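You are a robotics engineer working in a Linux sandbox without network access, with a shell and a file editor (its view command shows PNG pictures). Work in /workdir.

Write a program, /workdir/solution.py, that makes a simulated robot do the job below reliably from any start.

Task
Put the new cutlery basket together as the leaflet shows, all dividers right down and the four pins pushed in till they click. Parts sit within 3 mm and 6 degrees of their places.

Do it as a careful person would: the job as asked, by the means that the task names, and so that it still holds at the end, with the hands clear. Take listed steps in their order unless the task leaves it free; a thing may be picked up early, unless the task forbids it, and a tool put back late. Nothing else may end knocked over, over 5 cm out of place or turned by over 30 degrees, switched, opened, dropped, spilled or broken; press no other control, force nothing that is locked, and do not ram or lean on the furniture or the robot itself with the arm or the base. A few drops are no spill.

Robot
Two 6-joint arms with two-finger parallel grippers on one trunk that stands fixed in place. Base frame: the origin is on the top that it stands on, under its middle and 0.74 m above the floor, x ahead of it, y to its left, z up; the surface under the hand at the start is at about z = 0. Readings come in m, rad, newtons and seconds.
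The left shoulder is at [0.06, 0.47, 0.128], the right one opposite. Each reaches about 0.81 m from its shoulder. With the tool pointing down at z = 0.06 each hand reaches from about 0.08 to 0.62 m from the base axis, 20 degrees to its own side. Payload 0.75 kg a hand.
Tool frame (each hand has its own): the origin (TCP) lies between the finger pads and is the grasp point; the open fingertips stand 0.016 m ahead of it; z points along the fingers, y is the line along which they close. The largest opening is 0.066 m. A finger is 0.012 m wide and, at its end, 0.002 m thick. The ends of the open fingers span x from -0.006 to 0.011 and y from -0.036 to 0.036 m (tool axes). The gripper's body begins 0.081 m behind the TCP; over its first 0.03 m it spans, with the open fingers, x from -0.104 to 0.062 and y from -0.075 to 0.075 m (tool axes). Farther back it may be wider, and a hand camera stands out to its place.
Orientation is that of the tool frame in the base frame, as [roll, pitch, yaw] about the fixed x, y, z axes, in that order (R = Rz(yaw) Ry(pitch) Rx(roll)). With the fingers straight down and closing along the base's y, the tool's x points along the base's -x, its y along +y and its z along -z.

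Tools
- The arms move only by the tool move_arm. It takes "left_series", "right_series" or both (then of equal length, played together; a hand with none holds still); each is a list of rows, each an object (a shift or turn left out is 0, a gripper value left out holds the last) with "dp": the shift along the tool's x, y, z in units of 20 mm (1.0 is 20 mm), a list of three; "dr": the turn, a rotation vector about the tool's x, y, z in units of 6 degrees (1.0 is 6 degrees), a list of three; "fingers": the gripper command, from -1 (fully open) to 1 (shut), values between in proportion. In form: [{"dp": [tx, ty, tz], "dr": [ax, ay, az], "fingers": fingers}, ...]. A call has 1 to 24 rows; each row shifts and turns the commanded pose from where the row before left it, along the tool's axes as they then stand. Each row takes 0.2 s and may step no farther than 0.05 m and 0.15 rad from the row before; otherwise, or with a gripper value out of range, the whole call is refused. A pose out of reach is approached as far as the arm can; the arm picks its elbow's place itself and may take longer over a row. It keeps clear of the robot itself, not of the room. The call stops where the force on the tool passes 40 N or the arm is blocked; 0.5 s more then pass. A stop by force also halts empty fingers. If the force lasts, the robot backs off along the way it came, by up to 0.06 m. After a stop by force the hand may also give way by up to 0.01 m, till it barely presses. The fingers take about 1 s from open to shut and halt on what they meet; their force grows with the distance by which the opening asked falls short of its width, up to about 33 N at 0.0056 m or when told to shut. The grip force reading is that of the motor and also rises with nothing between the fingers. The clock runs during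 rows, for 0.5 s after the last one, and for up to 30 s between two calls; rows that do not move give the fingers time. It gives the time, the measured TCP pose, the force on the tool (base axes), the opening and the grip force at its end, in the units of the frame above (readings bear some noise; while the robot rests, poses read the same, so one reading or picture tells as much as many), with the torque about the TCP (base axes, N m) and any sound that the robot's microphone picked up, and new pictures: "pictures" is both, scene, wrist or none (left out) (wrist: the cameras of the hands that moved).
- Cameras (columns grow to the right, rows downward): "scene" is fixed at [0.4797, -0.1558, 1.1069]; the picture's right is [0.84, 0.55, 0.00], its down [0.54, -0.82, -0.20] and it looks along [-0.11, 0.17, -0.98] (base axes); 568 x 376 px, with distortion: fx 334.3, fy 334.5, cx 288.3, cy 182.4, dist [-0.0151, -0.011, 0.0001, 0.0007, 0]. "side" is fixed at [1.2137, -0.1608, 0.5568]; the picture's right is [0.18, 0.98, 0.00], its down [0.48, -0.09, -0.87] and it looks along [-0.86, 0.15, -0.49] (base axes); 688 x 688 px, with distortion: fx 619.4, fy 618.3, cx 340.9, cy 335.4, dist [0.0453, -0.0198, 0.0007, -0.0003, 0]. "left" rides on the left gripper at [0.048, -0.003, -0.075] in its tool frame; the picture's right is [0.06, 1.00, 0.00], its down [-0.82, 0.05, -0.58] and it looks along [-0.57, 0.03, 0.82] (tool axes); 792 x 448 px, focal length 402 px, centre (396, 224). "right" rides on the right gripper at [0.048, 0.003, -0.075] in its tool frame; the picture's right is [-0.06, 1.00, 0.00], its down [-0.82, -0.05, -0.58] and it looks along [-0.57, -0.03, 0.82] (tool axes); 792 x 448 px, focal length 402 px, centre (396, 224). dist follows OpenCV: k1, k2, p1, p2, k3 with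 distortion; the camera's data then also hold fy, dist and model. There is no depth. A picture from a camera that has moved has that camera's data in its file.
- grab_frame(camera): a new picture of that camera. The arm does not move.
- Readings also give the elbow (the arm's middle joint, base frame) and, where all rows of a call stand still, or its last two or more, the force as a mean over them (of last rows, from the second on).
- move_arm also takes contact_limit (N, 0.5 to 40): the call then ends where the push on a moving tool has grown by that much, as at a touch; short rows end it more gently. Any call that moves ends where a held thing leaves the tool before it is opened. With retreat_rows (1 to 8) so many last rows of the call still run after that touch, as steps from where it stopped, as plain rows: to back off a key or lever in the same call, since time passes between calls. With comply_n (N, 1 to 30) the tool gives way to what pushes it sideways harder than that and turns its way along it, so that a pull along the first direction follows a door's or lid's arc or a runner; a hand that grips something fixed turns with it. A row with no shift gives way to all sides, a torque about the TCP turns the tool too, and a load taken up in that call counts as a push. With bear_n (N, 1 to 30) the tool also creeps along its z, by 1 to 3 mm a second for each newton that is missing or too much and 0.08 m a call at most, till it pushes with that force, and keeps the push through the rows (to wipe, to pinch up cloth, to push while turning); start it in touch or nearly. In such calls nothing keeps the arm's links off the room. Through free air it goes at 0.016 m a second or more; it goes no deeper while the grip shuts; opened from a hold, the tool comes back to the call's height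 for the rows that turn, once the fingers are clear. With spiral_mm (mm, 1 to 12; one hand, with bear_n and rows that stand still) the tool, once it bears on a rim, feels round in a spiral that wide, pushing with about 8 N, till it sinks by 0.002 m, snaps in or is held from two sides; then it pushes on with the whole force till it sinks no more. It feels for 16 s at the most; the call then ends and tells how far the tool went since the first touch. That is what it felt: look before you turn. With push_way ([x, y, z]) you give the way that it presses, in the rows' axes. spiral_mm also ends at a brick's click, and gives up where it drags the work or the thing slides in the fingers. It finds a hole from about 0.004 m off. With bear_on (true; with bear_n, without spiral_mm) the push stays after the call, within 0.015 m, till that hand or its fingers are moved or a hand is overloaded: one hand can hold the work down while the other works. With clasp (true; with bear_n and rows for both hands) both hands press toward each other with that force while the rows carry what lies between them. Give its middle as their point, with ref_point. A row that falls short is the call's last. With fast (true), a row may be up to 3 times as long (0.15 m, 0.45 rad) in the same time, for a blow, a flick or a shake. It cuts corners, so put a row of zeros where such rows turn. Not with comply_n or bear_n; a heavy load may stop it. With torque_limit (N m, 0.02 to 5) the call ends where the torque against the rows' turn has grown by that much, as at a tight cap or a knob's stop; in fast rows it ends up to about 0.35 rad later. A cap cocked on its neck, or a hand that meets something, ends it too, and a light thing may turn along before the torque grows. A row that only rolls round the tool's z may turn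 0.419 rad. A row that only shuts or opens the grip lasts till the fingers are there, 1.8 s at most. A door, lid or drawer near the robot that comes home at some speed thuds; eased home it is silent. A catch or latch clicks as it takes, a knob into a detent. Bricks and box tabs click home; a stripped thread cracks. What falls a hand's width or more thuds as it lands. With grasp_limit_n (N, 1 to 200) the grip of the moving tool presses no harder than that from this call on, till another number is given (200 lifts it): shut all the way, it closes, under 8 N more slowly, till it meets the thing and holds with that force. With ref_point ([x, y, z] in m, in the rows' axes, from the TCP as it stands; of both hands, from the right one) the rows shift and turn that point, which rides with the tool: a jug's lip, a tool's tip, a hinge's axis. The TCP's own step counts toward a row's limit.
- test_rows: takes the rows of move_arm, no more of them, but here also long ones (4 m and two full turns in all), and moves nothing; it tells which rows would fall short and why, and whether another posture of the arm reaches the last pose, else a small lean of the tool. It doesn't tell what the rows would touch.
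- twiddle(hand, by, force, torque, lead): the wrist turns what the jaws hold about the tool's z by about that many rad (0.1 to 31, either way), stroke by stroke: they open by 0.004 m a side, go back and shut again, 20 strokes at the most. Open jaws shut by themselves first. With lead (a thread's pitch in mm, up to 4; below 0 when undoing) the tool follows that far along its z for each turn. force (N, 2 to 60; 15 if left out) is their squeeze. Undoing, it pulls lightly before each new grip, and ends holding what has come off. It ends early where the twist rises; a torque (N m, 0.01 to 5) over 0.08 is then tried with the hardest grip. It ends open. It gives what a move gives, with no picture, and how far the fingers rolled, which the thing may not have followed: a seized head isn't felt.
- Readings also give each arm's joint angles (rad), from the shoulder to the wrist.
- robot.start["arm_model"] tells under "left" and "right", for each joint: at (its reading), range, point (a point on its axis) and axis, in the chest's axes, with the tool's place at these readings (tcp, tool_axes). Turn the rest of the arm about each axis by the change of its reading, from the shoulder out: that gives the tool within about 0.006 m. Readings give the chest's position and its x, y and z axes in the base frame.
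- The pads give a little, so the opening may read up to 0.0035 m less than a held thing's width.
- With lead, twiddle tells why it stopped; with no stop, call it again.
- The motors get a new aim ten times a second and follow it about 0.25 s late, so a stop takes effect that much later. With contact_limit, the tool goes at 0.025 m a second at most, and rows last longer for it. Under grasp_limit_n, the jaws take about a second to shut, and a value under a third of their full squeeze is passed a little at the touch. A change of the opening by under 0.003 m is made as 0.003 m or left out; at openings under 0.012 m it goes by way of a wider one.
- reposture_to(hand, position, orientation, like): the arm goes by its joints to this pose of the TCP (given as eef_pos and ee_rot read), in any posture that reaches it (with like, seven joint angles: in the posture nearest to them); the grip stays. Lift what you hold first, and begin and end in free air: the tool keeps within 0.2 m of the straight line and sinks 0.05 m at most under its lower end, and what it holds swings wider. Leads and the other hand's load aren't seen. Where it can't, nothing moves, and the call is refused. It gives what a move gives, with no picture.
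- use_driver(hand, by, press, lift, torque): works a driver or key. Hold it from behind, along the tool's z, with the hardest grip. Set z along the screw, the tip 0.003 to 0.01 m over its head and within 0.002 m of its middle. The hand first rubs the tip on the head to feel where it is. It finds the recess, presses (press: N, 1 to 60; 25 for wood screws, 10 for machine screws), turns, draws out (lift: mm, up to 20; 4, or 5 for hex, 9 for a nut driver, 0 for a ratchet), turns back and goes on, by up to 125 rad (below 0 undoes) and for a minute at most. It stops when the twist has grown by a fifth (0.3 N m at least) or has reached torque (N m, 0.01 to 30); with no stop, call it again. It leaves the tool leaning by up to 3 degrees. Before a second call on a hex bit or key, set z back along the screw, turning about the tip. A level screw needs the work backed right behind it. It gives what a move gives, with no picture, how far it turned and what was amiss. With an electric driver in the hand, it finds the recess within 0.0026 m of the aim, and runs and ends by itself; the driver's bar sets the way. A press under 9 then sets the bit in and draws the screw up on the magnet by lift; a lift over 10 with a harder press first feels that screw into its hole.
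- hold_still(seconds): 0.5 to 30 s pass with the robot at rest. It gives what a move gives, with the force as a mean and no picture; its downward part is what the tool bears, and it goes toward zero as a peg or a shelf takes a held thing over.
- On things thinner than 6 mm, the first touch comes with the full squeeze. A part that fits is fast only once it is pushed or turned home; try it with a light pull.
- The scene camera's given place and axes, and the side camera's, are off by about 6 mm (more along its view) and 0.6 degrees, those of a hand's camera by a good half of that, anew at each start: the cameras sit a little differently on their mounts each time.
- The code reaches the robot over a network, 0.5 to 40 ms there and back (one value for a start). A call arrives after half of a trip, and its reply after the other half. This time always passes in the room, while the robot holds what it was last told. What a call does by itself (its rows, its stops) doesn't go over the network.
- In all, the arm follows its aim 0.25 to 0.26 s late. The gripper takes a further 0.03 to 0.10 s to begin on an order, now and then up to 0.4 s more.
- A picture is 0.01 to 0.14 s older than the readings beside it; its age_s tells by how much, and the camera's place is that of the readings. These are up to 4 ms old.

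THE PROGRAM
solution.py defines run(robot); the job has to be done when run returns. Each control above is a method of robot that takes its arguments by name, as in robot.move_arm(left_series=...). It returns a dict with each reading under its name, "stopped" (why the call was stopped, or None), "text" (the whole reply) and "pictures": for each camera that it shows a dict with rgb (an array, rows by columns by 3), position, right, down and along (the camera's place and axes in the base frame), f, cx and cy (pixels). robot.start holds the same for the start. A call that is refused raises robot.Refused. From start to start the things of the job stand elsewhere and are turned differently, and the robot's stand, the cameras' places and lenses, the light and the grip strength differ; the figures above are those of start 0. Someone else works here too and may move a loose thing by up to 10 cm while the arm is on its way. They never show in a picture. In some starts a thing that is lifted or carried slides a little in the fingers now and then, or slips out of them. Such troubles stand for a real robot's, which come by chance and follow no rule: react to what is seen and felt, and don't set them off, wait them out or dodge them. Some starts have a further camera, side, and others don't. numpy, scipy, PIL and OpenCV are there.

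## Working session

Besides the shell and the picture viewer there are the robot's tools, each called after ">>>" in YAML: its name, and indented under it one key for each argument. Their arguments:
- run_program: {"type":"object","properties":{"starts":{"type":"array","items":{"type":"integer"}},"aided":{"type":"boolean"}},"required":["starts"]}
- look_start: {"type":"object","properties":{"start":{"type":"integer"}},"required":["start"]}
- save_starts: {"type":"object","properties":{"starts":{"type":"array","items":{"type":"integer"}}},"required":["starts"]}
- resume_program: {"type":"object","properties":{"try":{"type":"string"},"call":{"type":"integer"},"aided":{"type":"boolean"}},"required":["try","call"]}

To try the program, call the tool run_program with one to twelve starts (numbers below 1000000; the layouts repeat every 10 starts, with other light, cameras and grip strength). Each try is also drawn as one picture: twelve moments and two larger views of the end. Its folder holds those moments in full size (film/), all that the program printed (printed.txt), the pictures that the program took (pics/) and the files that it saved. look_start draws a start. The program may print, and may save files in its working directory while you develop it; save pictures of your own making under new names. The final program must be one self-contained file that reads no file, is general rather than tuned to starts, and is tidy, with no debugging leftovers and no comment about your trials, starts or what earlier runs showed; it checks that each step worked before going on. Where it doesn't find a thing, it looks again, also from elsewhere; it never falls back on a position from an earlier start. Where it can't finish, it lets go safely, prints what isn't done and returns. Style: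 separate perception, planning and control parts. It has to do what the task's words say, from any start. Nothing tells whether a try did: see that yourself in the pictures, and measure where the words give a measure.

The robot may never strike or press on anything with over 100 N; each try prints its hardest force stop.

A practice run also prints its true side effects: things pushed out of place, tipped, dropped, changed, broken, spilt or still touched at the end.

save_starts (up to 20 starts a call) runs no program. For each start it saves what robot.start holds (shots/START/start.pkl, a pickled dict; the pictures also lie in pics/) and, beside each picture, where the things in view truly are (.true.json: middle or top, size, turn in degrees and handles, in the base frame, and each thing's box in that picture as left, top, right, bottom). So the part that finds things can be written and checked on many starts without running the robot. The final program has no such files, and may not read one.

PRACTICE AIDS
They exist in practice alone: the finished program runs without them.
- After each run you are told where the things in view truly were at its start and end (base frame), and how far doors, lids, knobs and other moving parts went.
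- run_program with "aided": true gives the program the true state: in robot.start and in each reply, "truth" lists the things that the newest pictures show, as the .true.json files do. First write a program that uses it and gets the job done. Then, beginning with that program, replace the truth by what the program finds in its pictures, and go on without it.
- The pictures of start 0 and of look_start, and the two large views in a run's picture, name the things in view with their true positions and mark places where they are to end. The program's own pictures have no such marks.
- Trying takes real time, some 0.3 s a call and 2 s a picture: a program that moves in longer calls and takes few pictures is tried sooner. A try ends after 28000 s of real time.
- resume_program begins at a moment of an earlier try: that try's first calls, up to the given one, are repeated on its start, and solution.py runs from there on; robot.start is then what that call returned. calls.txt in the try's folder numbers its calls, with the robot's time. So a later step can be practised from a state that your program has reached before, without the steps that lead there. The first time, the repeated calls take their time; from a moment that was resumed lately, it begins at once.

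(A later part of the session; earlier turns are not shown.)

```bash
cd /workdir && cat dev/src/20_belief.py dev/src/24_tracker.py
```

```text
# ======================================================================================
# Perception: what the cameras show, and a filter that holds where everything is
# ======================================================================================

class Part:
    """One thing of the kit. Its parent is None (it stands by itself), a hand or the basket."""

    def __init__(self, shape, parent=None):
        self.shape, self.parent = shape, parent
        self.is_checked = False  # the last look found it where it is believed to be
        self.hold = None  # the planned pose of the tool in its frame, while it is held
        self.has_clicked, self.presses = False, 0


class Belief:
    """A Kalman filter over the poses of the parts and the errors of both arms and their cameras."""
    PLAY = np.array([1.5, 1.5, 1.5, 2.5, 2.0, 2.5]) * 1e-3

    def __init__(self, start):
        self.links = {hand: Linkage(start, hand) for hand in HANDS}
        self.values, self.slots, self.cov = {}, {}, np.zeros((0, 0))
        self.parts, self.q, self.gap, self.mount = [], {}, {}, {}
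        for hand in HANDS:
            self._add((hand, "offset"), np.zeros(6), [0.015, 0.025, 0.025, 0.06, 0.06, 0.06])
            self._add((hand, "give"), np.zeros(6), [0.003] * 6)
            self._add((hand, "lash"), np.zeros(6), [0.005] * 6)
            self._add((hand, "play"), np.zeros(6), self.PLAY)
            self._add((hand, "eye"), np.eye(4), [2.5] * 3 + [0.006] * 3)
            self.mount[hand] = inv(read_tool(start, hand)) @ read_camera(start["pictures"][hand])
        self.read(start)

    def _add(self, key, value, sigma):
        size = len(self.cov)
        self.values[key], self.slots[key] = value, slice(size, size + 6)
        self.cov = np.pad(self.cov, (0, 6))
        self.cov[size:, size:] = np.diag(np.square(sigma))

    def add_part(self, shape, frame, sigma, parent=None):
        part = Part(shape, parent)
        self._add(part, frame, sigma)
        self.parts.append(part)
        return part

    def remove_part(self, part):
        self.parts.remove(part)
        del self.values[part]
        kept = np.delete(np.arange(len(self.cov)), self.slots.pop(part))
        self.cov = self.cov[np.ix_(kept, kept)]
        self.slots = {key: slice(6 * k, 6 * k + 6) for k, key in enumerate(self.slots)}

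    def read(self, reply):
        """Takes over new readings. The play of a joint that has moved is unknown again."""
        for hand in HANDS:
            q = self.links[hand].inverse(read_tool(reply, hand))
            if q is None:
                q = np.array(reply[hand + "_joint angles"])[Linkage.JOINTS]
            travel = np.maximum(np.abs(q - self.q.get(hand, q)) - 0.0008, 0)
            keep, slot = np.exp(-travel / 0.02), self.slots[hand, "play"]
            self.values[hand, "play"] = self.values[hand, "play"] * keep
            self.cov[slot] *= keep[:, None]
            self.cov[:, slot] *= keep
            self.cov[slot, slot] += np.diag(self.PLAY ** 2 * (1 - keep ** 2) + 0.0002 ** 2 * (travel.max() > 0))
            slot = self.slots[hand, "offset"]
            self.cov[slot, slot] += np.diag(0.001 ** 2 * travel)
            self.q[hand], self.gap[hand] = q, 1000 * reply[hand + "_finger_gap"]

    def joint_errors(self, hand, q):
        """How far the joints truly stand from a reading, and how that depends on the filter's state."""
        load = self.links[hand].weight_torques(q)
        factors = {"offset": np.ones(6), "give": load, "lash": np.tanh(load / 0.1), "play": np.ones(6)}
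        return sum(self.values[hand, name] * factor for name, factor in factors.items()), factors

    def angles(self, hand):
        return self.q[hand] + self.joint_errors(hand, self.q[hand])[0]

    def of_shape(self, shape):
        return [part for part in self.parts if part.shape is shape]

    def corners(self, part, frame=None, margin=0):
        """The corners of a box round a part, where it is or at a given pose."""
        spans = [(-half, half) for half in part.shape.half + margin]
        return carry(self.pose(part) if frame is None else frame, block(*spans))

    def is_upright(self, part):
        return self.pose(part)[2, 2] > np.cos(30 * DEG)

    def held(self, hand):
        return next((part for part in self.parts if part.parent == hand), None)

    def eye(self, hand):
        return self.pose((hand, "eye"))[:3, 3]

    def locate(self, what):
        """The pose of a part, a hand's tool or a (hand, "eye"), and its derivative by the state."""
        slope = np.zeros((6, len(self.cov)))
        if what is None:
            return np.eye(4), slope
        if what in HANDS:
            errors, factors = self.joint_errors(what, self.q[what])
            twists = self.links[what].jacobian(self.q[what] + errors, np.zeros(3))
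            for name, factor in factors.items():
                slope[:, self.slots[what, name]] = twists * factor
            return self.links[what].forward(self.q[what] + errors)[0], slope
        if isinstance(what, Part):
            frame, slope = self.locate(what.parent)
        else:
            frame, slope = self.locate(what[0])
            frame = frame @ self.mount[what[0]]
        frame = frame @ self.values[what]
        slope[:, self.slots[what]] += adjoint(frame)
        return frame, slope

    def pose(self, what):
        return self.locate(what)[0]

    def relative(self, what, reference):
        """The pose of one thing in the frame of another, and its derivative in its own axes."""
        (frame, slope), (base, base_slope) = self.locate(what), self.locate(reference)
        return inv(base) @ frame, adjoint(inv(frame)) @ (slope - base_slope)

    def doubt(self, what, reference):
        slope = self.relative(what, reference)[1]
        return slope @ self.cov @ slope.T

    def shifted(self, values, change):
        return {key: value @ pose(*change[self.slots[key]].reshape(2, 3)) if value.ndim == 2
                else value + change[self.slots[key]] for key, value in values.items()}

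    def update(self, what, reference, measure, rounds):
        """Iterated update from evidence on a relative pose; tells whether the evidence was taken.

        measure(round, pose, prior mean, prior covariance) gives the information matrix and vector
        on a small motion of that pose, or None to leave everything as it was.
        """
        prior, change = self.values, np.zeros(len(self.cov))
        for number in range(rounds):
            frame, slope = self.relative(what, reference)
            spread = self.cov @ slope.T
            evidence = measure(number, frame, -slope @ change, slope @ spread)
            if evidence is None:
                self.values = prior
                return False
            matrix, vector = evidence
            gain = spread @ np.linalg.inv(np.eye(6) + matrix @ slope @ spread)
            change = gain @ (vector + matrix @ slope @ change)
            self.values = self.shifted(prior, change)
        self.cov = self.cov - gain @ matrix @ spread.T
        self.cov = (self.cov + self.cov.T) / 2
        return True

    def constrain(self, what, reference, frame, sigma):
        """Takes as evidence that a relative pose is as given, within sigma along and about its own axes."""
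        matrix = np.diag(1 / np.square(sigma))
        self.update(what, reference, lambda _, now, *prior: (matrix, matrix @ log(inv(now) @ frame)), 2)

    def loosen(self, part, sigma, axes=None):
        """Allows that a part has shifted along and turned about its own axes, or those of a hand."""
        spread = adjoint(self.relative(axes or part, part)[0]) * sigma
        self.cov[self.slots[part], self.slots[part]] += spread @ spread.T

    def loosen_joints(self, hand):
        """Allows that an arm's joints are farther off than usual, for as long as they stand still."""
        slot = self.slots[hand, "play"]
        self.cov[slot, slot] += np.diag(np.square(8 * self.PLAY))

    def square(self, part):
        """Takes as evidence that a held part lies flat against both finger pads."""
        self.constrain(part.parent, part, part.hold, spread((1e3, 0.4, 1e3), (0.5, 1e3, 0.4)))

    def save(self):
        return self.values, self.cov.copy()

    def restore(self, state):
        self.values, self.cov = state[0], state[1].copy()

    def attach(self, part, parent):
        """From now on the part moves with this parent."""
        self.values[part], slope = self.relative(part, parent)
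        part.parent = parent
        self.cov[self.slots[part]] = slope @ self.cov
        self.cov[:, self.slots[part]] = self.cov @ slope.T

    def relabel(self, part, turn):
        """Turns a part's frame by one of its symmetries."""
        slot, slope = self.slots[part], adjoint(inv(turn))
        self.values[part] = self.values[part] @ turn
        self.cov[slot] = slope @ self.cov[slot]
        self.cov[:, slot] = self.cov[:, slot] @ slope.T

    def reset(self, part, parent, frame, sigma):
        """Forgets where a part was and puts it at a pose in its parent's frame."""
        slot = self.slots[part]
        self.values[part], part.parent = frame, parent
        self.cov[slot] = self.cov[:, slot] = 0
        self.cov[slot, slot] = np.diag(np.square(sigma))


def read_tool(reply, hand):
    turn = Rotation.from_euler("xyz", reply[hand + "_ee_rot"]).as_matrix()
    return pose(1000 * np.array(reply[hand + "_eef_pos"]), turn)


def read_camera(picture):
    axes = np.array([picture["right"], picture["down"], picture["along"]]).T
    return pose(1000 * np.array(picture["position"]), Rotation.from_matrix(axes).as_matrix())


class Solids:
    """The solids of some parts at given poses, for casting rays and measuring distances."""

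    def __init__(self, placed):
        self.owners = [part for part, _ in placed]
        self.solids = np.concatenate([part.shape.solids for part, _ in placed])
        self.owner = np.concatenate([[k] * len(part.shape.solids) for k, part in enumerate(self.owners)])
        self.turns = np.array([frame[:3, :3] for _, frame in placed])[self.owner]
        self.middles = np.concatenate([carry(frame, part.shape.solids[:, :3]) for part, frame in placed])

    def distances(self, points):
        return distances((points - self.middles[:, None]) @ self.turns, self.solids)

    def cast(self, origin, rays):
        """How far each ray goes (in its own lengths) and the number of the part that it meets, or -1."""
        start = (origin - self.middles[:, None]) @ self.turns
        way = rays @ self.turns + 1e-9
        half, is_round = self.solids[:, None, 3:6], self.solids[:, 6] > 0
        enter, leave = (-np.sign(way) * half - start) / way, (np.sign(way) * half - start) / way
        flat_start, flat_way = start[is_round, :, :2], way[is_round, :, :2]
        square = (flat_way ** 2).sum(-1)
        nearest = -(flat_start * flat_way).sum(-1) / square
        chord = nearest ** 2 - ((flat_start ** 2).sum(-1) - half[is_round, :, 0] ** 2) / square
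        chord = np.sign(chord) * np.sqrt(np.abs(chord))
        enter[is_round, :, 0], leave[is_round, :, 0] = nearest - chord, nearest + chord
        enter, leave = enter.max(-1), leave.min(-1)
        enter[(enter > leave) | (enter < 0)] = np.inf
        length = enter.min(0)
        return length, np.where(np.isfinite(length), self.owner[enter.argmin(0)], -1)
class Tracker:
    """Fits the known parts into the hand cameras' pictures and feeds the result to the filter."""
    SEEN, SURE = 0.5, 0.7  # the share of its expected features that shows a known part, and a new one

    def __init__(self, belief):
        self.belief = belief
        self.rng = np.random.default_rng(0)

    def scene(self, view):
        to_camera = inv(self.belief.pose((view.hand, "eye")))
        return Solids([(part, to_camera @ self.belief.pose(part)) for part in self.belief.parts])

    @staticmethod
    def clues(view, part, frame, scene, cov):
        edges = edge_clues(view, part, frame, scene, cov)
        return Clues.join(edges, hole_clues(view, frame, scene)) if part.shape is BASKET else edges

    def refresh(self, view):
        view.frame = self.belief.pose((view.hand, "eye"))
        view.mask_arms(self.belief)

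    def fit(self, view, part, start=None):
        """Updates the filter from one part in one picture, if need be from a given pose in the camera's frame.

        Gives the share of the expected features that were found, or None if the picture cannot tell.
        """
        found = [None]

        def measure(number, frame, mean, cov):
            if start is not None and number < 3:
                matrix = np.diag([1e2] * 3 + [1e6] * 3)
                return matrix, matrix @ log(inv(frame) @ start)
            wide = number == 0
            if view.shows(carry(frame, part.shape.points[::3])).sum() < 4:
                return None
            clues = self.clues(view, part, frame, self.scene(view), cov if wide else 0 * cov)
            if len(clues.slopes) < (12 if part.parent == view.hand else 18):
                return None
            motion, is_clear = clues.consensus(mean, cov, self.rng) if wide else (np.zeros(6), True)
            matrix, vector, agreement = clues.evidence(motion, mean, cov)
            if agreement.mean() > 0.4 and not is_clear:
                return None
            found[0] = agreement.mean()
            return (matrix, vector) if found[0] > (0.2 if wide else self.SEEN) else None

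        taken = self.belief.update(part, (view.hand, "eye"), measure, 3 if start is None else 5)
        return found[0] if taken or (found[0] or 0) <= 0.2 else min(found[0], self.SEEN)

    def refit(self, view, part, sigma, axes=None):
        """Tries whether a part has moved by about sigma; gives its share if it is surely found, else changes nothing."""
        state = self.belief.save()
        self.belief.loosen(part, sigma, axes)
        before = self.belief.pose(part)  # DEV
        share = self.fit(view, part)
        if (share or 0) > self.SURE:
            note("   refit", part.shape.name, log(inv(before) @ self.belief.pose(part)) / spread(1, 1))  # DEV
            return share
        self.belief.restore(state)
        return None

    def fit_all(self, view, basket):
        """Fits the basket, then the best known parts first; gives their shares and the mean for those not held."""
        def doubt(part):
            return part is not basket, np.trace(self.belief.doubt(part, (view.hand, "eye"))[:3, :3])

        shares = {part: self.fit(view, part) for part in sorted(self.belief.parts, key=doubt)}
        shares = {part: share for part, share in shares.items() if share is not None}
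        landmarks = [share for part, share in shares.items() if part.parent not in HANDS]
        return shares, np.mean(landmarks) if len(landmarks) > 1 else 1

    def track(self, views, basket):
        """Gives each part's shares of found features. Where most parts seem to have moved, the camera is doubted."""
        found = {part: [] for part in self.belief.parts}
        for view in views:
            self.refresh(view)
            before = self.belief.save()
            shares, support = self.fit_all(view, basket)
            if support < self.SEEN:
                after = self.belief.save()
                self.belief.restore(before)
                self.belief.loosen_joints(view.hand)
                others, support = self.fit_all(view, basket)
                note("   camera doubted", view.hand, round(support, 2))  # DEV
                if support > self.SURE:
                    shares = others
                else:
                    self.belief.restore(after)
            for part, share in shares.items():
                if share <= self.SEEN and part.parent is None:
                    share = self.refit(view, part, spread(5, 1.5)) or share
                found[part].append(share)
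                part.is_checked |= share > self.SURE
            self.refresh(view)
        LAST["found"] = found  # DEV
        return found

    def lock_on(self, view, basket):
        """Finds the basket in a picture whose camera is known only roughly; tells whether that is certain."""
        self.refresh(view)
        frame = self.belief.relative(basket, (view.hand, "eye"))[0]
        pattern = hole_pattern(view, frame)
        if pattern is None:
            return False
        pixels, places = pattern
        for _ in range(6):
            slopes = np.vstack([line_slopes(view, frame, places, np.tile(normal, (len(places), 1)))
                                for normal in np.eye(2)])
            misses = (pixels - view.pixels(carry(frame, places))).T.ravel()
            frame = frame @ pose(*np.linalg.lstsq(slopes, misses, rcond=None)[0].reshape(2, 3))
        ranking = []
        for step in itertools.product(range(-5, 6), repeat=2):
            shift = np.r_[step * HOLE_PITCH, 0]
            strays = (np.abs(places - shift)[:, :2] > CORNERS[0] - 2).any(1).sum()
            if strays < 0.05 * len(places):
                trial = frame @ pose(shift)
                clues = self.clues(view, basket, trial, Solids([(basket, trial)]), np.zeros((6, 6)))
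                agreement = clues.agreement(np.zeros(6), 1.2).max(1)
                score = (agreement[clues.is_edge] - 0.4).sum() + (agreement[~clues.is_edge] - 0.7).sum() - strays
                ranking.append((score, trial))
        ranking.sort(key=lambda entry: -entry[0])
        note("lock", [round(entry[0]) for entry in ranking[:3]])  # DEV
        if not ranking or ranking[0][0] < 25 + max([0] + [score for score, _ in ranking[1:]]):
            return False
        basket.is_checked = (self.fit(view, basket, ranking[0][1]) or 0) > self.SEEN
        return basket.is_checked
```

```bash
cd /workdir && cat dev/src/22_view.py
```

```text
TINTS = {"blue": (-1, 0, 1), "yellow": (-1.2, 2.2, -1), "green": (-0.6, 1.2, -0.6), "red": (1, -1.6, 0.6)}


def tint(rgb, colour):
    """How strongly white-balanced pixels lean to a colour; wood and grey give about 0, the kit's parts over 0.15."""
    total = rgb.sum(-1) + 25
    if colour in ("grey", "white"):
        return (0.3 - np.ptp(rgb, axis=-1) / total * 1.2) * ramp(total, 90, 150)
    if colour == "red":
        return rgb @ np.float32(TINTS[colour]) / total * (rgb[..., 0] > rgb[..., 2]) - 0.03
    return rgb @ np.float32(TINTS[colour]) / total


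def colour_share(rgb, colour):
    """How surely white-balanced pixels have a colour, from 0 to 1."""
    red, green, blue = np.moveaxis(rgb / (rgb.sum(-1, keepdims=True) + 25), -1, 0)
    if colour == "wood":
        return ramp(red - blue, 0.08, 0.14) * ramp(red - green, 0.28, 0.2) * ramp(red - green, 0, 0.04)
    if colour == "white":
        return ramp(rgb.min(-1) / np.percentile(rgb.min(-1), 99), 0.3, 0.9)
    if colour == "yellow":
        return ramp(tint(rgb, colour), 0.06, 0.12) * (red > green)
    return ramp(tint(rgb, colour), *{"blue": (0.12, 0.22), "green": (0.08, 0.16)}.get(colour, (0.12, 0.2)))


class View:
    """One picture, white-balanced, with its camera's pose and a mask of what the robot's arms hide."""

    def __init__(self, picture, hand=None):
        self.hand, self.frame = hand, read_camera(picture)
        self.focus, self.centre = picture["f"], np.array([picture["cx"], picture["cy"]])
        rgb = np.asarray(picture["rgb"], np.float32)
        if picture.get("dist") is not None:
            lens, plain = ([[self.focus, 0, self.centre[0]], [0, fy, self.centre[1]], [0, 0, 1]]
                           for fy in (picture.get("fy", self.focus), self.focus))
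            rgb = cv2.undistort(rgb, np.array(lens), np.array(picture["dist"], float), None, np.array(plain))
        pixels = rgb[::4, ::4].reshape(-1, 3)
        neutral = pixels[(np.ptp(pixels, axis=1) < 0.25 * pixels.max(1)) & (pixels.max(1) > 45)]
        if len(neutral) > 200:
            rgb = rgb / np.median(neutral / neutral.mean(1, keepdims=True), axis=0)
        self.rgb = cv2.GaussianBlur(rgb.astype(np.float32), (0, 0), 0.6)
        self.free = np.ones(rgb.shape[:2], np.uint8)
        self._spots = None

    def pixels(self, points):
        """Where points in the camera's frame lie in the picture."""
        return points[..., :2] / np.maximum(points[..., 2:], 1) * self.focus + self.centre

    def rays(self, pixels):
        return np.concatenate([(pixels - self.centre) / self.focus, np.ones(pixels.shape[:-1] + (1,))], axis=-1)

    @staticmethod
    def sample(image, pixels):
        pixels = np.clip(pixels, -10, 5000).astype(np.float32)
        if not pixels.size:
            return np.zeros(pixels.shape[:-1] + image.shape[2:])
        if pixels.ndim == 2:
            return View.sample(image, pixels[:, None])[:, 0]
        return cv2.remap(image, pixels[..., 0], pixels[..., 1], cv2.INTER_LINEAR)

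    def shows(self, points):
        """Whether points in the camera's frame lie in the picture, clear of the arms."""
        return (points[..., 2] > 20) & (self.sample(self.free, self.pixels(points)) > 0)

    def hide(self, points):
        """Masks the convex hull of points in the camera's frame."""
        front, behind = points[points[:, 2] >= 8], points[points[:, 2] < 8]
        if len(front) < 3:
            return
        share = (front[:, None, 2:] - 8) / (front[:, None, 2:] - behind[:, 2:])
        cut = (front[:, None] + share * (behind - front[:, None])).reshape(-1, 3)
        hull = cv2.convexHull(np.round(self.pixels(np.vstack([front, cut]))).astype(np.int32))
        cv2.fillConvexPoly(self.free, hull, 0)

    def mask_arms(self, belief):
        to_camera = inv(self.frame)
        self.free[:] = 1
        for hand in HANDS:
            tool = to_camera @ belief.pose(hand)
            for piece in finger_hulls(belief.gap[hand]):
                self.hide(carry(tool, piece))
            if hand != self.hand:
                for piece in GRIPPER_HULLS:
                    self.hide(carry(tool, piece))
                joints = carry(to_camera, belief.links[hand].forward(belief.q[hand])[1])
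                cube = block(*[(-35, 35)] * 3)
                for a, b in ((joints[1], joints[2]), (joints[2], joints[4]), (joints[4], carry(tool, -110 * Z))):
                    self.hide(np.vstack([a + cube, b + cube]))
        self.free = cv2.erode(self.free, np.ones((7, 7), np.uint8), borderValue=0)

    def spots(self):
        """The middles of small dark spots, such as the holes in the basket's floor."""
        if self._spots is None:
            grey = self.rgb.mean(2)
            around = cv2.GaussianBlur(cv2.morphologyEx(grey, cv2.MORPH_CLOSE, np.ones((27, 27), np.uint8)), (0, 0), 2)
            dark = (grey < 0.62 * around) & (around > 30)
            _, _, stats, middles = cv2.connectedComponentsWithStats(dark.astype(np.uint8), connectivity=4)
            width, height, area = stats[:, 2:5].T
            self._spots = middles[(area > 6) & (np.maximum(width, height) < 36) & (area > 0.42 * width * height)]
        return self._spots


CHOICES = 4


class Clues:
    """Measurements along lines in a picture: for each line a few places where its feature may lie.

    slopes: how a small motion of the part shifts the feature along the line (px);
    offsets, weights: the candidate places and their strengths; is_edge: an outline, not a hole.
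    """

    def __init__(self, slopes, offsets, weights, is_edge):
        self.slopes, self.offsets, self.weights, self.is_edge = slopes, offsets, weights, is_edge

    @staticmethod
    def join(*clues):
        return Clues(*(np.concatenate([getattr(c, name) for c in clues])
                       for name in ("slopes", "offsets", "weights", "is_edge")))

    def agreement(self, motion, sigma):
        """For each line and candidate, how well it agrees with one or many motions of the part."""
        misses = self.offsets - (motion @ self.slopes.T)[..., None]
        return self.weights * np.exp(-0.5 * (misses / sigma) ** 2)

    def consensus(self, mean, cov, rng, tries=96):
        """The motion that most lines agree on, and whether it has no close rival.

        Each try walks through lines at random, and each line that it takes narrows its prior.
        """
        usable = np.flatnonzero(self.weights.max(1) > 0.2)
        if len(usable) == 0:
            return mean, True
        motions, covs, each = np.tile(mean, (tries, 1)), np.tile(cov, (tries, 1, 1)), np.arange(tries)
        for _ in range(20):
            line = rng.choice(usable, tries)
            spread = np.einsum("hab,hb->ha", covs, self.slopes[line])
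            variance = (spread * self.slopes[line]).sum(1) + 0.5
            misses = self.offsets[line] - (motions * self.slopes[line]).sum(1)[:, None]
            odds = self.weights[line] * np.exp(-0.5 * misses ** 2 / variance[:, None])
            choice = (odds * rng.random(odds.shape)).argmax(1)
            gain = spread / variance[:, None] * (odds[each, choice] > 0.01)[:, None]
            motions += gain * misses[each, choice][:, None]
            covs -= gain[:, :, None] * spread[:, None]
        surprise = np.einsum("ha,ab,hb->h", motions - mean, np.linalg.pinv(cov, 1e-12), motions - mean)
        score = self.agreement(motions, 1.0).max(2).mean(1) * min(len(self.slopes), 80) - 0.3 * surprise
        best = motions[score.argmax()]
        elsewhere = (np.abs((motions - best) @ self.slopes.T) > 3).mean(1) > 0.4
        return best, not (elsewhere & (score > 0.85 * score.max())).any()

    def evidence(self, motion, mean, cov):
        """Refines a motion; gives the information matrix and vector, and each line's agreement."""
        lines = np.arange(len(self.slopes))
        for sigma in (1.5, 1.1, 0.8, 0.8):
            agreement = self.agreement(motion, sigma)
            choice = agreement.argmax(1)
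            weight, offset = agreement[lines, choice], self.offsets[lines, choice]
            for group, noise, most in ((self.is_edge, 0.5, 30), (~self.is_edge, 0.3, 40)):
                weight[group] /= noise ** 2 * max(1, weight[group].sum() / most)
            slopes = np.c_[self.slopes, self.is_edge]
            matrix, vector = slopes.T @ (slopes * weight[:, None]), slopes.T @ (weight * offset)
            # All outlines of a part may lie a little too far in or out together.
            common = matrix[:6, 6] / (matrix[6, 6] + 1 / 0.4 ** 2)
            matrix, vector = matrix[:6, :6] - np.outer(common, matrix[6, :6]), vector[:6] - common * vector[6]
            motion = mean + cov @ np.linalg.solve(np.eye(6) + matrix @ cov, vector - matrix @ mean)
        return matrix, vector, self.agreement(motion, 1.2).max(1)


def line_slopes(view, frame, points, normals):
    """How far a small motion of a part shifts its points along lines in the picture."""
    seen = carry(frame, points)
    push = np.c_[normals, -(normals * seen[:, :2]).sum(1) / seen[:, 2]] * (view.focus / seen[:, 2:]) @ frame[:3, :3]
    return np.c_[push, np.cross(points, push)]


def outline(view, part, frame, scene):
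    """The edge points of a part that should show: points, pixels, outward directions, and which are creases.

    frame is the part's pose in the camera's frame, scene all solids in that frame. A crease is an
    edge of a top face that is seen against the part's own colour.
    """
    shape = part.shape
    to_eye = unit(inv(frame)[:3, 3] - shape.points)
    facing_a, facing_b = (to_eye * shape.face_a).sum(1), (to_eye * shape.face_b).sum(1)
    on_top = (shape.face_a[:, 2] * shape.points[:, 2] > shape.half[2] - 0.5) & (facing_a > 0.2) & (shape is not PIN)
    chosen = (facing_a * facing_b < 0) | on_top
    if shape is BASKET:
        chosen &= shape.points[:, 2] > WALL_TOP / 2
    if shape is PIN and part.parent is None and (view.frame @ frame)[2, 2] > 0.8:
        chosen &= shape.points[:, 2] > -8  # the rest stands in its holder
    if shape in (LONG, SHORT) and isinstance(part.parent, Part):
        chosen &= np.abs(shape.points[:, 0]) < shape.half[0] - 7  # the ends stand in the guides
    chosen &= view.shows(carry(frame, shape.points))
    points, on_top = shape.points[chosen], on_top[chosen]
    if not len(points):
        return points, np.zeros((0, 2)), np.zeros((0, 2)), on_top
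    outward = shape.face_b[chosen] + shape.face_a[chosen] * ~on_top[:, None]
    seen = carry(frame, points)
    pixels = view.pixels(seen)
    along = view.pixels(carry(frame, points + shape.tangents[chosen])) - pixels
    normals = unit(along[:, ::-1] * (1, -1))
    across = ((view.pixels(carry(frame, points + outward)) - pixels) * normals).sum(1)
    normals *= np.sign(across)[:, None]
    probes = view.rays(np.vstack([pixels + step * normals for step in (-2.5, 0.5, 3)]))
    (_, depth_edge, depth_out), (owner_in, _, owner_out) = (found.reshape(3, -1) for found in scene.cast(np.zeros(3), probes))
    own = scene.owners.index(part)
    crease = np.array([other.shape.colour for other in scene.owners] + [""])[owner_out] == shape.colour
    good = (owner_in == own) & (np.linalg.norm(along, axis=1) > 0.35 * view.focus / seen[:, 2])
    good &= (depth_edge > seen[:, 2] - 2) & ((depth_out > seen[:, 2] - 1.5) | (on_top & (owner_out == own)))
    good &= ~crease | (on_top & (np.abs(across) > 0.7))
    return points[good], pixels[good], normals[good], crease[good]


def edge_clues(view, part, frame, scene, cov):
    """Looks for a part's edges on either side of where they are expected."""
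    points, pixels, normals, crease = outline(view, part, frame, scene)
    if not len(points):
        return Clues(np.zeros((0, 6)), np.zeros((0, CHOICES)), np.zeros((0, CHOICES)), np.zeros(0, bool))
    slopes = line_slopes(view, frame, points, normals)
    reach = np.minimum(3 + 3 * np.sqrt(np.einsum("na,ab,nb->n", slopes, cov, slopes)), 60)
    steps = np.arange(-np.ceil(reach.max()) - 3, np.ceil(reach.max()) + 3.1, 0.5)
    path = pixels[:, None] + steps[:, None] * normals[:, None]
    profile, free = view.sample(view.rgb, path), view.sample(view.free, path)
    change = np.linalg.norm(profile[:, 7:-3] - profile[:, 3:-7], axis=2)
    before, peak, after = change[:, :-2], change[:, 1:-1], change[:, 2:]
    inner, outer, steps = profile[:, 2:-10], profile[:, 10:-2], steps[6:-6]
    inside, outside = (tint(side, part.shape.colour) for side in (inner, outer))
    brighter = ramp(inner.sum(2) / (outer.sum(2) + 1), 1, 1.1)
    stands_out = ramp(inside - outside, 0.01, 0.06)
    if part.shape.colour == "white":
        weights = ramp(inside, 0.08, 0.16)
    elif part.shape.colour == "grey":
        weights = ramp(inside, 0.08, 0.16) * np.maximum(np.maximum(stands_out, brighter), 0.4)
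    else:
        weights = ramp(inside, 0, 0.06) * np.where(crease[:, None], brighter, np.maximum(stands_out, 0.5 * brighter))
    weights *= ramp(peak / (inner.sum(2) + 30), 0.012, 0.05) * (peak >= 0.6 * cv2.dilate(peak, np.ones((1, 9), np.uint8)))
    weights *= (peak >= before) & (peak > after) & (np.abs(steps) < reach[:, None]) & (free[:, 6:-6] > 0)
    offsets = steps + 0.25 * np.clip((before - after) / (before - 2 * peak + after - 1e-6), -2, 2)
    best = np.argsort(-weights * np.sqrt(peak), axis=1)[:, :CHOICES]
    return Clues(slopes, np.take_along_axis(offsets, best, 1), np.take_along_axis(weights, best, 1),
                 np.ones(len(points), bool))


def open_holes(view, frame, scene):
    """The holes of the basket's floor that should show whole, and large enough to be found."""
    seen = carry(frame, FLOOR_HOLES)
    size = (view.focus * 5 / np.maximum(seen[:, 2], 1)) ** 2 * np.abs(unit(seen) @ frame[:3, 2])
    holes = FLOOR_HOLES[view.shows(seen) & (size > 14)]
    if not len(holes):
        return holes
    corners = carry(frame, holes[:, None] + 3.5 * np.array([X + Y, X - Y, Y - X, -X - Y]))
    clear = scene.cast(np.zeros(3), corners.reshape(-1, 3))[0].reshape(-1, 4) > 0.995
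    return holes[(clear & view.shows(corners)).all(1)]


def hole_clues(view, frame, scene):
    """Pairs the holes in the basket's floor with the nearest dark spots."""
    holes, spots = open_holes(view, frame, scene), view.spots()
    if len(spots) < CHOICES or not len(holes):
        holes, offsets = holes[:0], np.zeros((0, CHOICES, 2))
    else:
        pixels = view.pixels(carry(frame, holes))
        offsets = spots[cKDTree(spots).query(pixels, CHOICES)[1]] - pixels[:, None]
    weights = np.linalg.norm(offsets, axis=2)
    weights = ramp(weights, 2 * weights[:, :1] + 6, weights[:, :1] + 2)
    return Clues.join(*(Clues(line_slopes(view, frame, holes, np.tile(normal, (len(holes), 1))), offsets @ normal,
                              weights, np.zeros(len(holes), bool)) for normal in np.eye(2)))


def hole_pattern(view, frame):
    """Grows the grid of floor holes from a seed; gives their pixels and places, true up to whole pitches."""
    spots = view.spots()
    if len(spots) < 30:
        return None
    eye = inv(frame)
    rays = view.rays(spots) @ eye[:3, :3].T
    cells = (eye[:3, 3] + rays * (FLOOR_TOP - eye[2, 3]) / rays[:, 2:])[:, :2] / HOLE_PITCH
    tree = cKDTree(cells)
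    neighbours = sum(tree.query(cells + step)[0] < 0.3 for step in itertools.product((-1, 0, 1), repeat=2))
    best = None
    for seed in np.argsort(-neighbours + 0.01 * np.linalg.norm(cells, axis=1))[:6]:
        grid = cells - cells[seed]
        for radius, slack in ((1.5, 0.3), (2.5, 0.3), (4, 0.15), (6, 0.15), (9, 0.15), (14, 0.15), (22, 0.1), (22, 0.08)):
            whole = np.round(grid)
            member = (np.linalg.norm(grid - whole, axis=1) < slack) & (np.abs(whole).max(1) < radius)
            mapping = cv2.findHomography(spots[member], whole[member])[0] if member.sum() >= 6 else None
            if mapping is None:
                break
            grid = cv2.perspectiveTransform(spots[None], mapping)[0]
        else:
            if member.sum() >= 30 and (best is None or member.sum() > len(best[0])):
                places = (whole[member] + np.round(cells[seed] - (0, 0.5)) + (0, 0.5)) * HOLE_PITCH
                best = spots[member], np.c_[places, np.full(len(places), FLOOR_TOP)]
    return best
```

```bash
cd /workdir && cat dev/src/26_search.py dev/src/45_scout.py
```

```text
class Plan:
    """A plan view of the table on a square grid, onto which pictures are projected height by height."""

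    def __init__(self, centre, reach, step):
        self.step = step
        line = np.arange(-reach, reach + 1, step)
        self.places = np.stack(np.meshgrid(centre[0] + line, centre[1] + line), axis=-1)

    def layer(self, views, maps, height):
        """The mean of the views' maps where they show a height; nearer views count more, the unseen is 0."""
        points = np.dstack([self.places, np.full(self.places.shape[:2], height)])
        total, weights = 0, 1e-7
        for view, image in zip(views, maps):
            seen = carry(inv(view.frame), points)
            weight = view.shows(seen) * (view.focus / np.linalg.norm(seen, axis=2)) ** 2
            total, weights = total + weight * view.sample(image, view.pixels(seen)), weights + weight
        return (total / weights).astype(np.float32)

    def match(self, views, cues, turns):
        """For each cell the best score of a template and the turn that gives it.

        cues: for each cue its map in every view, its points in the template and the weight that they share.
        """
        size = len(self.places)
        pad = int(max(np.hypot(*points[:, :2].T).max() for _, points, _ in cues) / self.step) + 2
        spots, layers = np.vstack([points[:, :2] for _, points, _ in cues]), []
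        for maps, points, weight in cues:
            heights = {z: np.pad(self.layer(views, maps, z) * np.float32(weight / len(points)), pad)
                       for z in np.unique(points[:, 2])}
            layers += [heights[z] for z in points[:, 2]]
        best, best_turn = np.full((size, size), -np.inf, np.float32), np.zeros((size, size))
        for turn in turns:
            cells = np.round(spots @ rot(turn * Z)[:2, :2].T / self.step).astype(int) + pad
            score = sum(layer[row:row + size, column:column + size] for (column, row), layer in zip(cells, layers))
            best_turn[score > best] = turn
            best = np.maximum(best, score)
        return best, best_turn

    def peaks(self, views, cues, turns, count=1, apart=0):
        """The best places of a template, as (score, pose on the table); apart spans the room that each takes."""
        score, turn = self.match(views, cues, turns)
        found = []
        for _ in range(count):
            cell = np.unravel_index(score.argmax(), score.shape)
            frame = pose(np.r_[self.places[cell], 0], turn[cell] * Z)
            found.append((float(score[cell]), frame))
            score[(np.abs((self.places - self.places[cell]) @ frame[:2, :2]) < apart).all(-1)] = -np.inf
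        return found


def circle(radius, heights, count=8):
    angles = np.arange(count) * 2 * np.pi / count
    return np.array([(radius * np.cos(a), radius * np.sin(a), z) for a in angles for z in heights])


def rectangle(x, y, heights, count=7):
    line = np.linspace(-1, 1, count)
    return np.vstack([block((-x, x), y * line, heights), block(x * line, (-y, y), heights)])


def find_basket(views):
    """The basket's rough pose: a grey patch of its size on the wooden board. None if there is none."""
    board = [cv2.blur(2 * np.max([colour_share(view.rgb, colour) for colour in ("wood", *TINTS)], axis=0) - 1, (3, 3))
             for view in views]
    cues = [(board, block(np.linspace(-125, 125, 6), np.linspace(-95, 95, 5), [BOARD_TOP + 30]), -0.25),
            (board, rectangle(128, 98, [BOARD_TOP + WALL_TOP]), -0.25), (board, rectangle(160, 128, [BOARD_TOP]), 0.5)]
    _, frame = Plan((400, 0), 560, 10).peaks(views, cues, np.arange(0, 180, 6) * DEG)[0]
    turns = heading(frame[:, 0]) + np.arange(-8, 9, 2) * DEG
    score, frame = Plan(frame[:2, 3], 240, 3).peaks(views, cues, turns)[0]
    note("basket", round(score, 2))  # DEV
    return raised(frame, BOARD_TOP) if score > 0.45 else None


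def find_leaflet(views, basket):
    """The pose of the leaflet, a bright printed sheet that faces a long side of the basket, or None."""
    paper, ink, edges = [], [], []
    for view in views:
        grey = np.log(view.rgb.mean(2) + 10)
        warmth = (view.rgb[..., 0] - view.rgb[..., 2]) / (view.rgb.sum(2) + 25)
        cream = ramp(warmth, 0.005, 0.03) * ramp(warmth, 0.11, 0.07)
        paper.append(cv2.GaussianBlur(0.5 * cream + np.clip(grey - np.median(grey), -0.3, 0.5), (0, 0), 1))
        ink.append(cv2.blur(ramp(cv2.morphologyEx(grey, cv2.MORPH_BLACKHAT, np.ones((25, 25), np.uint8)), 0.3, 0.8),
                            (9, 9)))
        features = cv2.GaussianBlur(np.dstack([grey, 8 * warmth]), (0, 0), 0.8)
        slope = np.sqrt(sum(np.sum(change ** 2, axis=2) for change in np.gradient(features, axis=(0, 1))))
        edges.append(cv2.GaussianBlur(ramp(slope, 0.015, 0.05), (0, 0), 0.7))

    def sheet(margin):
        edge = rectangle(LEAFLET.half[0] + margin, LEAFLET.half[2] / 2 + margin, [0], 9)
        return np.round(carry(LEAFLET_LEAN, edge[:, [0, 2, 1]] + LEAFLET.half[2] / 2 * Z))

    cues = [(paper, sheet(-8), 1), (paper, sheet(12), -0.8), (ink, sheet(-60), 0.6), (ink, sheet(-10), -0.3),
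            (edges, sheet(0), 0.6), (edges, sheet(12), -0.4)]
    trials = []
    for side in (0, np.pi):
        facing = basket @ pose(turn=side * Z)
        turns = heading(facing[:, 0]) + np.arange(-36, 37, 4) * DEG
        trials += Plan(carry(facing, 330 * Y), 440, 8).peaks(views, cues, turns)
    frame = max(trials, key=lambda trial: trial[0])[1]
    score, frame = Plan(frame[:2, 3], 300, 3).peaks(views, cues, heading(frame[:, 0]) + np.arange(-5, 6) * DEG)[0]
    note("leaflet", round(score, 2), [round(t[0], 2) for t in trials])  # DEV
    return frame @ LEAFLET_LEAN if score > 0.55 else None


def find_posts(view):
    """Likely poses of upright posts in a near view: a dark bore in a bright, even ring. The likeliest first."""
    eye, rays = view.frame[:3, 3], view.rays(view.spots()) @ view.frame[:3, :3].T
    rays = rays[rays[:, 2] < -0.35]
    tops = eye + rays * (BOARD_TOP / 2 + 2 * POST.half[2] - eye[2]) / rays[:, 2:]
    if not len(tops):
        return []
    bore, ring, beyond = (view.sample(view.rgb.min(2), view.pixels(carry(inv(view.frame), tops[:, None] + circle(r, [0], 12))))
                          for r in (2.5, 6.8, 12))
    scores = (2 * ring.min(1) - bore.mean(1) - np.median(beyond, axis=1)) / (ring.max(1) + 20)
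    scores[(ring.min(1) < 0.7 * ring.max(1)) | (np.linalg.norm(tops - eye, axis=1) > 450)] = 0
    note("posts", [(round(float(scores[k]), 2), where(pose(tops[k]))) for k in np.argsort(-scores)[:6] if scores[k] > 0.45])  # DEV
    return [pose(tops[k] - POST.half[2] * Z) for k in np.argsort(-scores)[:12] if scores[k] > 0.45]


def find_standing(shape, view, centre, reach, count):
    """Likely poses of parts of one kind that stand on the board, the likeliest first."""
    turns, apart, step = np.arange(0, 180, 1.5) * DEG, (2 * shape.half[0], 22), 3
    if shape is POST:
        return find_posts(view) if view.hand else []
    if shape is PIN:
        template = [(circle(6, (78, 86)), 0.6), (block([0], [0], (45, 55, 65)), 0.4), (circle(18, [82]), -0.5)]
        turns, apart, step = [0], 16, 2
    elif shape is RIM:
        template, apart = [(rectangle(*CORNERS[0], (12, 19), 11), 1), (rectangle(*CORNERS[0] - 16, [15]), -0.5)], 100
    else:
        line = np.linspace(-0.95, 0.95, 12) * shape.half[0]
        template = [(block(line, [0], (15, 32, 49)), 1), (block(line, (-12, 12), [49]), -0.5),
                    (block((shape.half[0] + 10) * np.array([-1, 1]), [0], [40]), -0.2)]
    maps = [colour_share(view.rgb, shape.colour)]
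    cues = [(maps, points + BOARD_TOP * Z, weight) for points, weight in template]
    found = Plan(centre, reach + np.hypot(*shape.half[:2]) + 20, step).peaks([view], cues, turns, count, apart)
    note(shape.name, [(round(s, 2), where(f)) for s, f in found if s > 0.2])  # DEV
    return [raised(frame, BOARD_TOP + shape.half[2]) for score, frame in found if score > 0.2]


def find_lying(shape, view, centre):
    """Likely poses of a post or a pin that lies on its side near a point, the likeliest first."""
    axis = np.linspace(-0.85, 0.85, 7) * shape.half[2]
    if shape is PIN:
        rest = pose(7.2 * Z, 85 * DEG * Y)
        template = [(block(axis, [0], [6]), 0.6), (block([38], (-7, 7), [10]), 0.4), (block(axis[:5], (-9, 9), [6]), -0.6)]
    else:
        rest = pose(9 * Z, 90 * DEG * Y)
        template = [(block(axis, (-5, 0, 5), [11]), 1), (block(axis, (-14, 14), [9]), -0.7),
                    (block((-32, 32), (-5, 5), [9]), -0.3)]
    maps = [colour_share(view.rgb, shape.colour)]
    cues = [(maps, points + BOARD_TOP * Z, weight) for points, weight in template]
    found = Plan(centre, 200, 2).peaks([view], cues, np.arange(0, 360, 5) * DEG, 4, 20)
    note("lying", shape.name, [(round(s, 2), where(f)) for s, f in found if s > 0.2])  # DEV
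    return [raised(frame, BOARD_TOP) @ rest for score, frame in found if score > 0.2]


class Silhouettes:
    """Seeks the pose in which a part covers the pixels of its colour that no other part explains."""
    CELL = 4

    def __init__(self, views, shape, others):
        self.views, self.shape, self.layers = views, shape, []
        alike = np.array([part.shape.colour == shape.colour for part in others.owners] + [False])
        for view in views:
            size = view.free.shape[::-1]
            grid = np.dstack(np.meshgrid(*(np.arange(0, side, self.CELL) + (self.CELL - 1) / 2 for side in size)))
            depth, owner = others.cast(view.frame[:3, 3], view.rays(grid).reshape(-1, 3) @ view.frame[:3, :3].T)
            depth, taken = (cv2.resize(np.float32(image).reshape(grid.shape[:2]), size, interpolation=cv2.INTER_NEAREST)
                            for image in (np.minimum(depth, 1e4), alike[owner]))
            telling = view.free * (1 - cv2.dilate(taken, np.ones((9, 9))))
            self.layers.append(np.float32(np.dstack([telling * colour_share(view.rgb, shape.colour), telling, depth])))

    def patch(self, centre, reach):
        """Where the largest unexplained patch of the last view lies, if there is one near the table's top."""
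        view, mask = self.views[-1], cv2.morphologyEx(np.uint8(self.layers[-1][..., 0] > 0.5), cv2.MORPH_OPEN, np.ones((3, 3)))
        _, _, stats, middles = cv2.connectedComponentsWithStats(mask)
        rays = view.rays(middles[1:]) @ view.frame[:3, :3].T
        depths = (view.frame[2, 3] - 40) / np.maximum(-rays[:, 2], 1e-3)
        places = view.frame[:3, 3] + depths[:, None] * rays
        areas = stats[1:, 4] * (depths / view.focus) ** 2 * (np.linalg.norm(places - centre, axis=1) < reach)
        return places[areas.argmax()] if areas.max(initial=0) > 2.5 * self.shape.half.max() else None

    def scores(self, turns, places, count, strictness):
        """For many poses, the area of colour that the part would cover less that of other colours."""
        points, normals = (values[:count] for values in self.shape.skin)
        total = 0
        for view, layers in zip(self.views, self.layers):
            to_camera = inv(view.frame)
            axes = (to_camera[:3, :3] @ turns.as_matrix()).transpose(0, 2, 1)
            seen = points @ axes + carry(to_camera, places)[:, None]
            area = np.maximum(-((normals @ axes) * seen).sum(-1), 0) / np.maximum(seen[..., 2], 60) ** 3
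            colour, telling, depth = np.moveaxis(view.sample(layers, view.pixels(seen)), -1, 0)
            gain = (colour - strictness * (telling - colour)) * (seen[..., 2] < depth + 4) * (seen[..., 2] > 20)
            total = total + (area * gain).mean(1)
        return total

    def search(self, start, sigma, rng, axes=np.eye(4), may_flip=False):
        """Breeds ever better poses within about sigma of a start, along and about the given axes of its frame."""
        def poses(genes):
            turns = (Rotation.from_matrix((start @ axes)[:3, :3]) * Rotation.from_euler("xyz", genes[:, 3:6])
                     * Rotation.from_matrix(axes[:3, :3].T))
            places = carry(start @ axes, genes[:, :3]) - turns.apply(axes[:3, 3])
            return turns * Rotation.from_rotvec(np.pi * genes[:, 6:] * X), places

        genes = np.c_[rng.normal(size=(4000, 6)) * sigma, rng.integers(0, 1 + may_flip, 4000)]
        genes[0] = 0
        for progress in np.linspace(0, 1, 30):
            scores = self.scores(*poses(genes), int(120 * 10 ** progress), min(0.2 + 1.5 * progress, 1))
            best = genes[np.argsort(-scores)[:int(60 * 0.15 ** progress)]]
            young = best[rng.integers(0, len(best), int(900 * 0.2 ** progress))]
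            step = np.minimum(sigma, spread(40, 30)) * 0.7 * 0.03 ** progress
            young[:, :6] += rng.normal(size=(len(young), 6)) * step * rng.choice((0, 0.3, 1), (len(young), 6))
            young[:, 6] += may_flip * (rng.random(len(young)) < 0.15)
            genes = np.vstack([best, young])
        turns, places = poses(genes[:1])
        return pose(places[0], turns.as_matrix()[0])
# ======================================================================================
# The job
# ======================================================================================

class Scout:
    """Takes pictures from suitable places, to find the kit and to keep the filter up to date."""
    RANGE = 480
    VIEWPOINTS = ((280, 65), (200, 45), (240, 75), (310, 45))  # distance and elevation

    def __init__(self, robot, belief, planner, crew):
        self.robot, self.belief, self.planner, self.crew = robot, belief, planner, crew
        self.tracker, self.scene_shift = Tracker(belief), np.eye(4)
        self.lost, self.last_seen, self.failures = set(), None, 0

    def view(self, camera):
        view = View(self.robot.grab_frame(camera=camera)["pictures"][camera], camera if camera in HANDS else None)
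        if camera == "scene":
            view.frame = self.scene_shift @ view.frame
        view.mask_arms(self.belief)
        return view

    def see(self, part, hands, wider=None, axes=None):
        """Updates the filter from new pictures and tells whether they show a part, if need be in a wider range."""
        basket, views = self.planner.basket, [self.view(hand) for hand in hands if hand]
        found = self.tracker.track(views, basket)
        if wider is not None and max(found[part], default=0) <= Tracker.SEEN:
            found[part] = [self.tracker.refit(view, part, wider, axes) or 0 for view in views]
        shares = [share for other in found if basket in (other, other.parent) for share in found[other]]
        basket.is_checked = max(shares, default=1) > 0.35
        part.is_checked = max(found[part], default=0) > Tracker.SEEN
        seen(self, views, part, found)  # DEV
        return part.is_checked

    def inspect(self, part):
        """Looks for a part from several places near where it should be; tells whether it is there."""
        tried = []
        for distance, elevation in self.VIEWPOINTS:
            hand = self.crew.watch(HANDS, self.belief.corners(part), unlike=tried, distance=distance, elevation=elevation)
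            if hand:
                if self.see(part, [hand], spread(12, 6)):
                    return True
                tried.append(self.belief.eye(hand))
        return False

    def lose(self, part):
        """Forgets a part, to be sought from where it was last."""
        self.lost.add(part.shape)
        self.last_seen = self.belief.pose(part)[:3, 3]
        self.belief.remove_part(part)

    def overview(self):
        """The basket's rough pose and the leaflet's, from the scene camera or else with all the others."""
        views = []
        for cameras in (["scene"], self.robot.start["pictures"]):
            views += [self.view(camera) for camera in cameras]
            basket = find_basket(views)
            leaflet = None if basket is None else find_leaflet(views, basket)
            if leaflet is not None:
                break
        if basket is None:
            raise Trouble("the basket was not found")
        return basket, leaflet

    def lock_on(self, hand):
        """Ties a hand's camera to the basket."""
        basket = self.planner.basket
        for distance, elevation in self.VIEWPOINTS:
            floor = carry(self.belief.pose(basket), rectangle(100, 70, [FLOOR_TOP + 2], 2))
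            if (self.crew.watch([hand], floor, distance=distance + 30, elevation=elevation + 5)
                    and self.tracker.lock_on(self.view(hand), basket)):
                return
        raise Trouble(f"the {hand} camera does not make out the basket")

    def survey(self):
        """Finds the basket and the leaflet."""
        for hand in HANDS:
            self.crew.rest(hand)
        rough, leaflet = self.overview()
        if leaflet is not None:
            self.planner.leaflet = leaflet
        sigma = spread((15, 15, 0.5), (0.1, 0.1, 3))
        if self.planner.basket is None:
            self.planner.basket = self.belief.add_part(BASKET, rough, sigma)
        else:
            if abs(log(inv(rough) @ self.belief.pose(self.planner.basket))[5]) > np.pi / 2:
                rough = rough @ pose(turn=np.pi * Z)
            self.belief.reset(self.planner.basket, None, rough, sigma)
        self.planner.basket.is_checked = False
        for hand in HANDS:
            self.lock_on(hand)
            self.crew.move(hand, self.planner.rest(hand))
        shift = pose(self.belief.pose(self.planner.basket)[:3, 3] - rough[:3, 3])
        self.scene_shift = shift @ self.scene_shift
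        if leaflet is not None:
            self.planner.leaflet = shift @ leaflet

    def missing(self):
        return [step.shape for step in STEPS if len(self.belief.of_shape(step.shape)) < len(step.seats)]

    def free_seats(self, shape):
        """Where a lost part may have dropped into the basket, in the basket's frame."""
        handling = HANDLING[shape.name]
        return [raised(seat, 0.9 * handling.short) for seat in handling.seats
                if shape in self.lost and not self.planner.occupant(handling, seat)]

    def guesses(self, shape, view, middle):
        """Rows of pose, sigma and parent for a missing part: in a seat, standing, or fallen over near a point."""
        basket = self.planner.basket
        if view.hand:
            for seat in self.free_seats(shape):
                yield seat, spread((1, 1, 5), 1.5), basket
        for frame in find_standing(shape, view, self.belief.pose(basket)[:3, 3], self.RANGE, 6):
            yield frame, spread((8, 8, 6 if shape is POST else 0.5), (0.3, 0.3, 2)), None
        if view.hand and shape.is_round and shape in self.lost:
            for frame in find_lying(shape, view, middle):
                yield frame, spread(6, (10, 8, 1)), None

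    def add_found(self, view, middle=None):
        """Adds the missing parts that a view shows. Distant and fallen ones remain to be checked."""
        for shape in self.missing():
            for part in self.belief.of_shape(shape):
                if part.is_checked:
                    view.hide(carry(inv(view.frame), self.belief.corners(part, margin=3 if view.hand else 12)))
            for guess in self.guesses(shape, view, middle):
                part = self.belief.add_part(shape, *guess)
                state, is_likely = self.belief.save(), part.parent or self.planner.has_room(part)
                if is_likely and view.hand:
                    is_likely = (self.tracker.fit(view, part) or 0) > Tracker.SURE
                    is_likely = is_likely and (part.parent or self.planner.has_room(part))
                    part.is_checked = self.belief.is_upright(part)
                if not is_likely:
                    self.belief.restore(state)
                    self.belief.remove_part(part)
                else:  # DEV
                    note(" add", shape.name, where(self.belief.pose(part)), part.is_checked, bool(part.parent))  # DEV
                if shape not in self.missing():
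                    break
            view.mask_arms(self.belief)

    def find(self):
        """Looks for the missing parts: where the scene camera suggests them, then ever farther from the last loss."""
        basket, tried = self.planner.basket, collections.defaultdict(list)
        self.add_found(self.view("scene"))
        near = self.belief.pose(basket)[:3, 3] if self.last_seen is None else self.last_seen
        line = np.arange(-self.RANGE, self.RANGE + 1, 40)
        unseen = carry(self.belief.pose(basket), block(line, line[np.abs(line) < 280], [40]))
        unseen = np.vstack([unseen[self.planner.in_open(unseen)]]
                           + [carry(self.belief.pose(basket) @ seat, shape.half[2] * Z)
                              for shape in self.missing() for seat in self.free_seats(shape)])
        for _ in range(30):
            part = next((part for part in self.belief.parts if not part.is_checked and part is not basket), None)
            if part is not None:
                points = self.belief.corners(part)
            elif self.missing() and len(unseen):
                unseen = unseen[np.argsort(np.linalg.norm(unseen - near, axis=1))]
                close = np.linalg.norm(unseen - unseen[0], axis=1) < 70
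                points, unseen = unseen[close], unseen[~close]
            else:
                break
            distance, elevation = self.VIEWPOINTS[(len(tried[part]) + self.failures) % len(self.VIEWPOINTS)]
            hand = self.crew.watch(HANDS, points, unlike=tried[part], distance=distance, elevation=elevation)
            if hand:
                view = self.view(hand)
                self.tracker.track([view], basket)
                seen(self, [view], part or basket, LAST["found"])  # DEV
                self.add_found(view, points.mean(0))
                local = carry(inv(view.frame), unseen)
                unseen = unseen[~view.shows(local) | (local[:, 2] > 350)]
                for other in self.belief.parts:
                    if not self.belief.is_upright(other) and not tried[other]:
                        tried[other].append(self.belief.eye(hand))
            if part is not None and not part.is_checked:
                tried[part].append(self.belief.eye(hand or HANDS[0]))
                if len(tried[part]) == 3:
                    self.belief.remove_part(part)
        self.failures += bool(self.missing())
```

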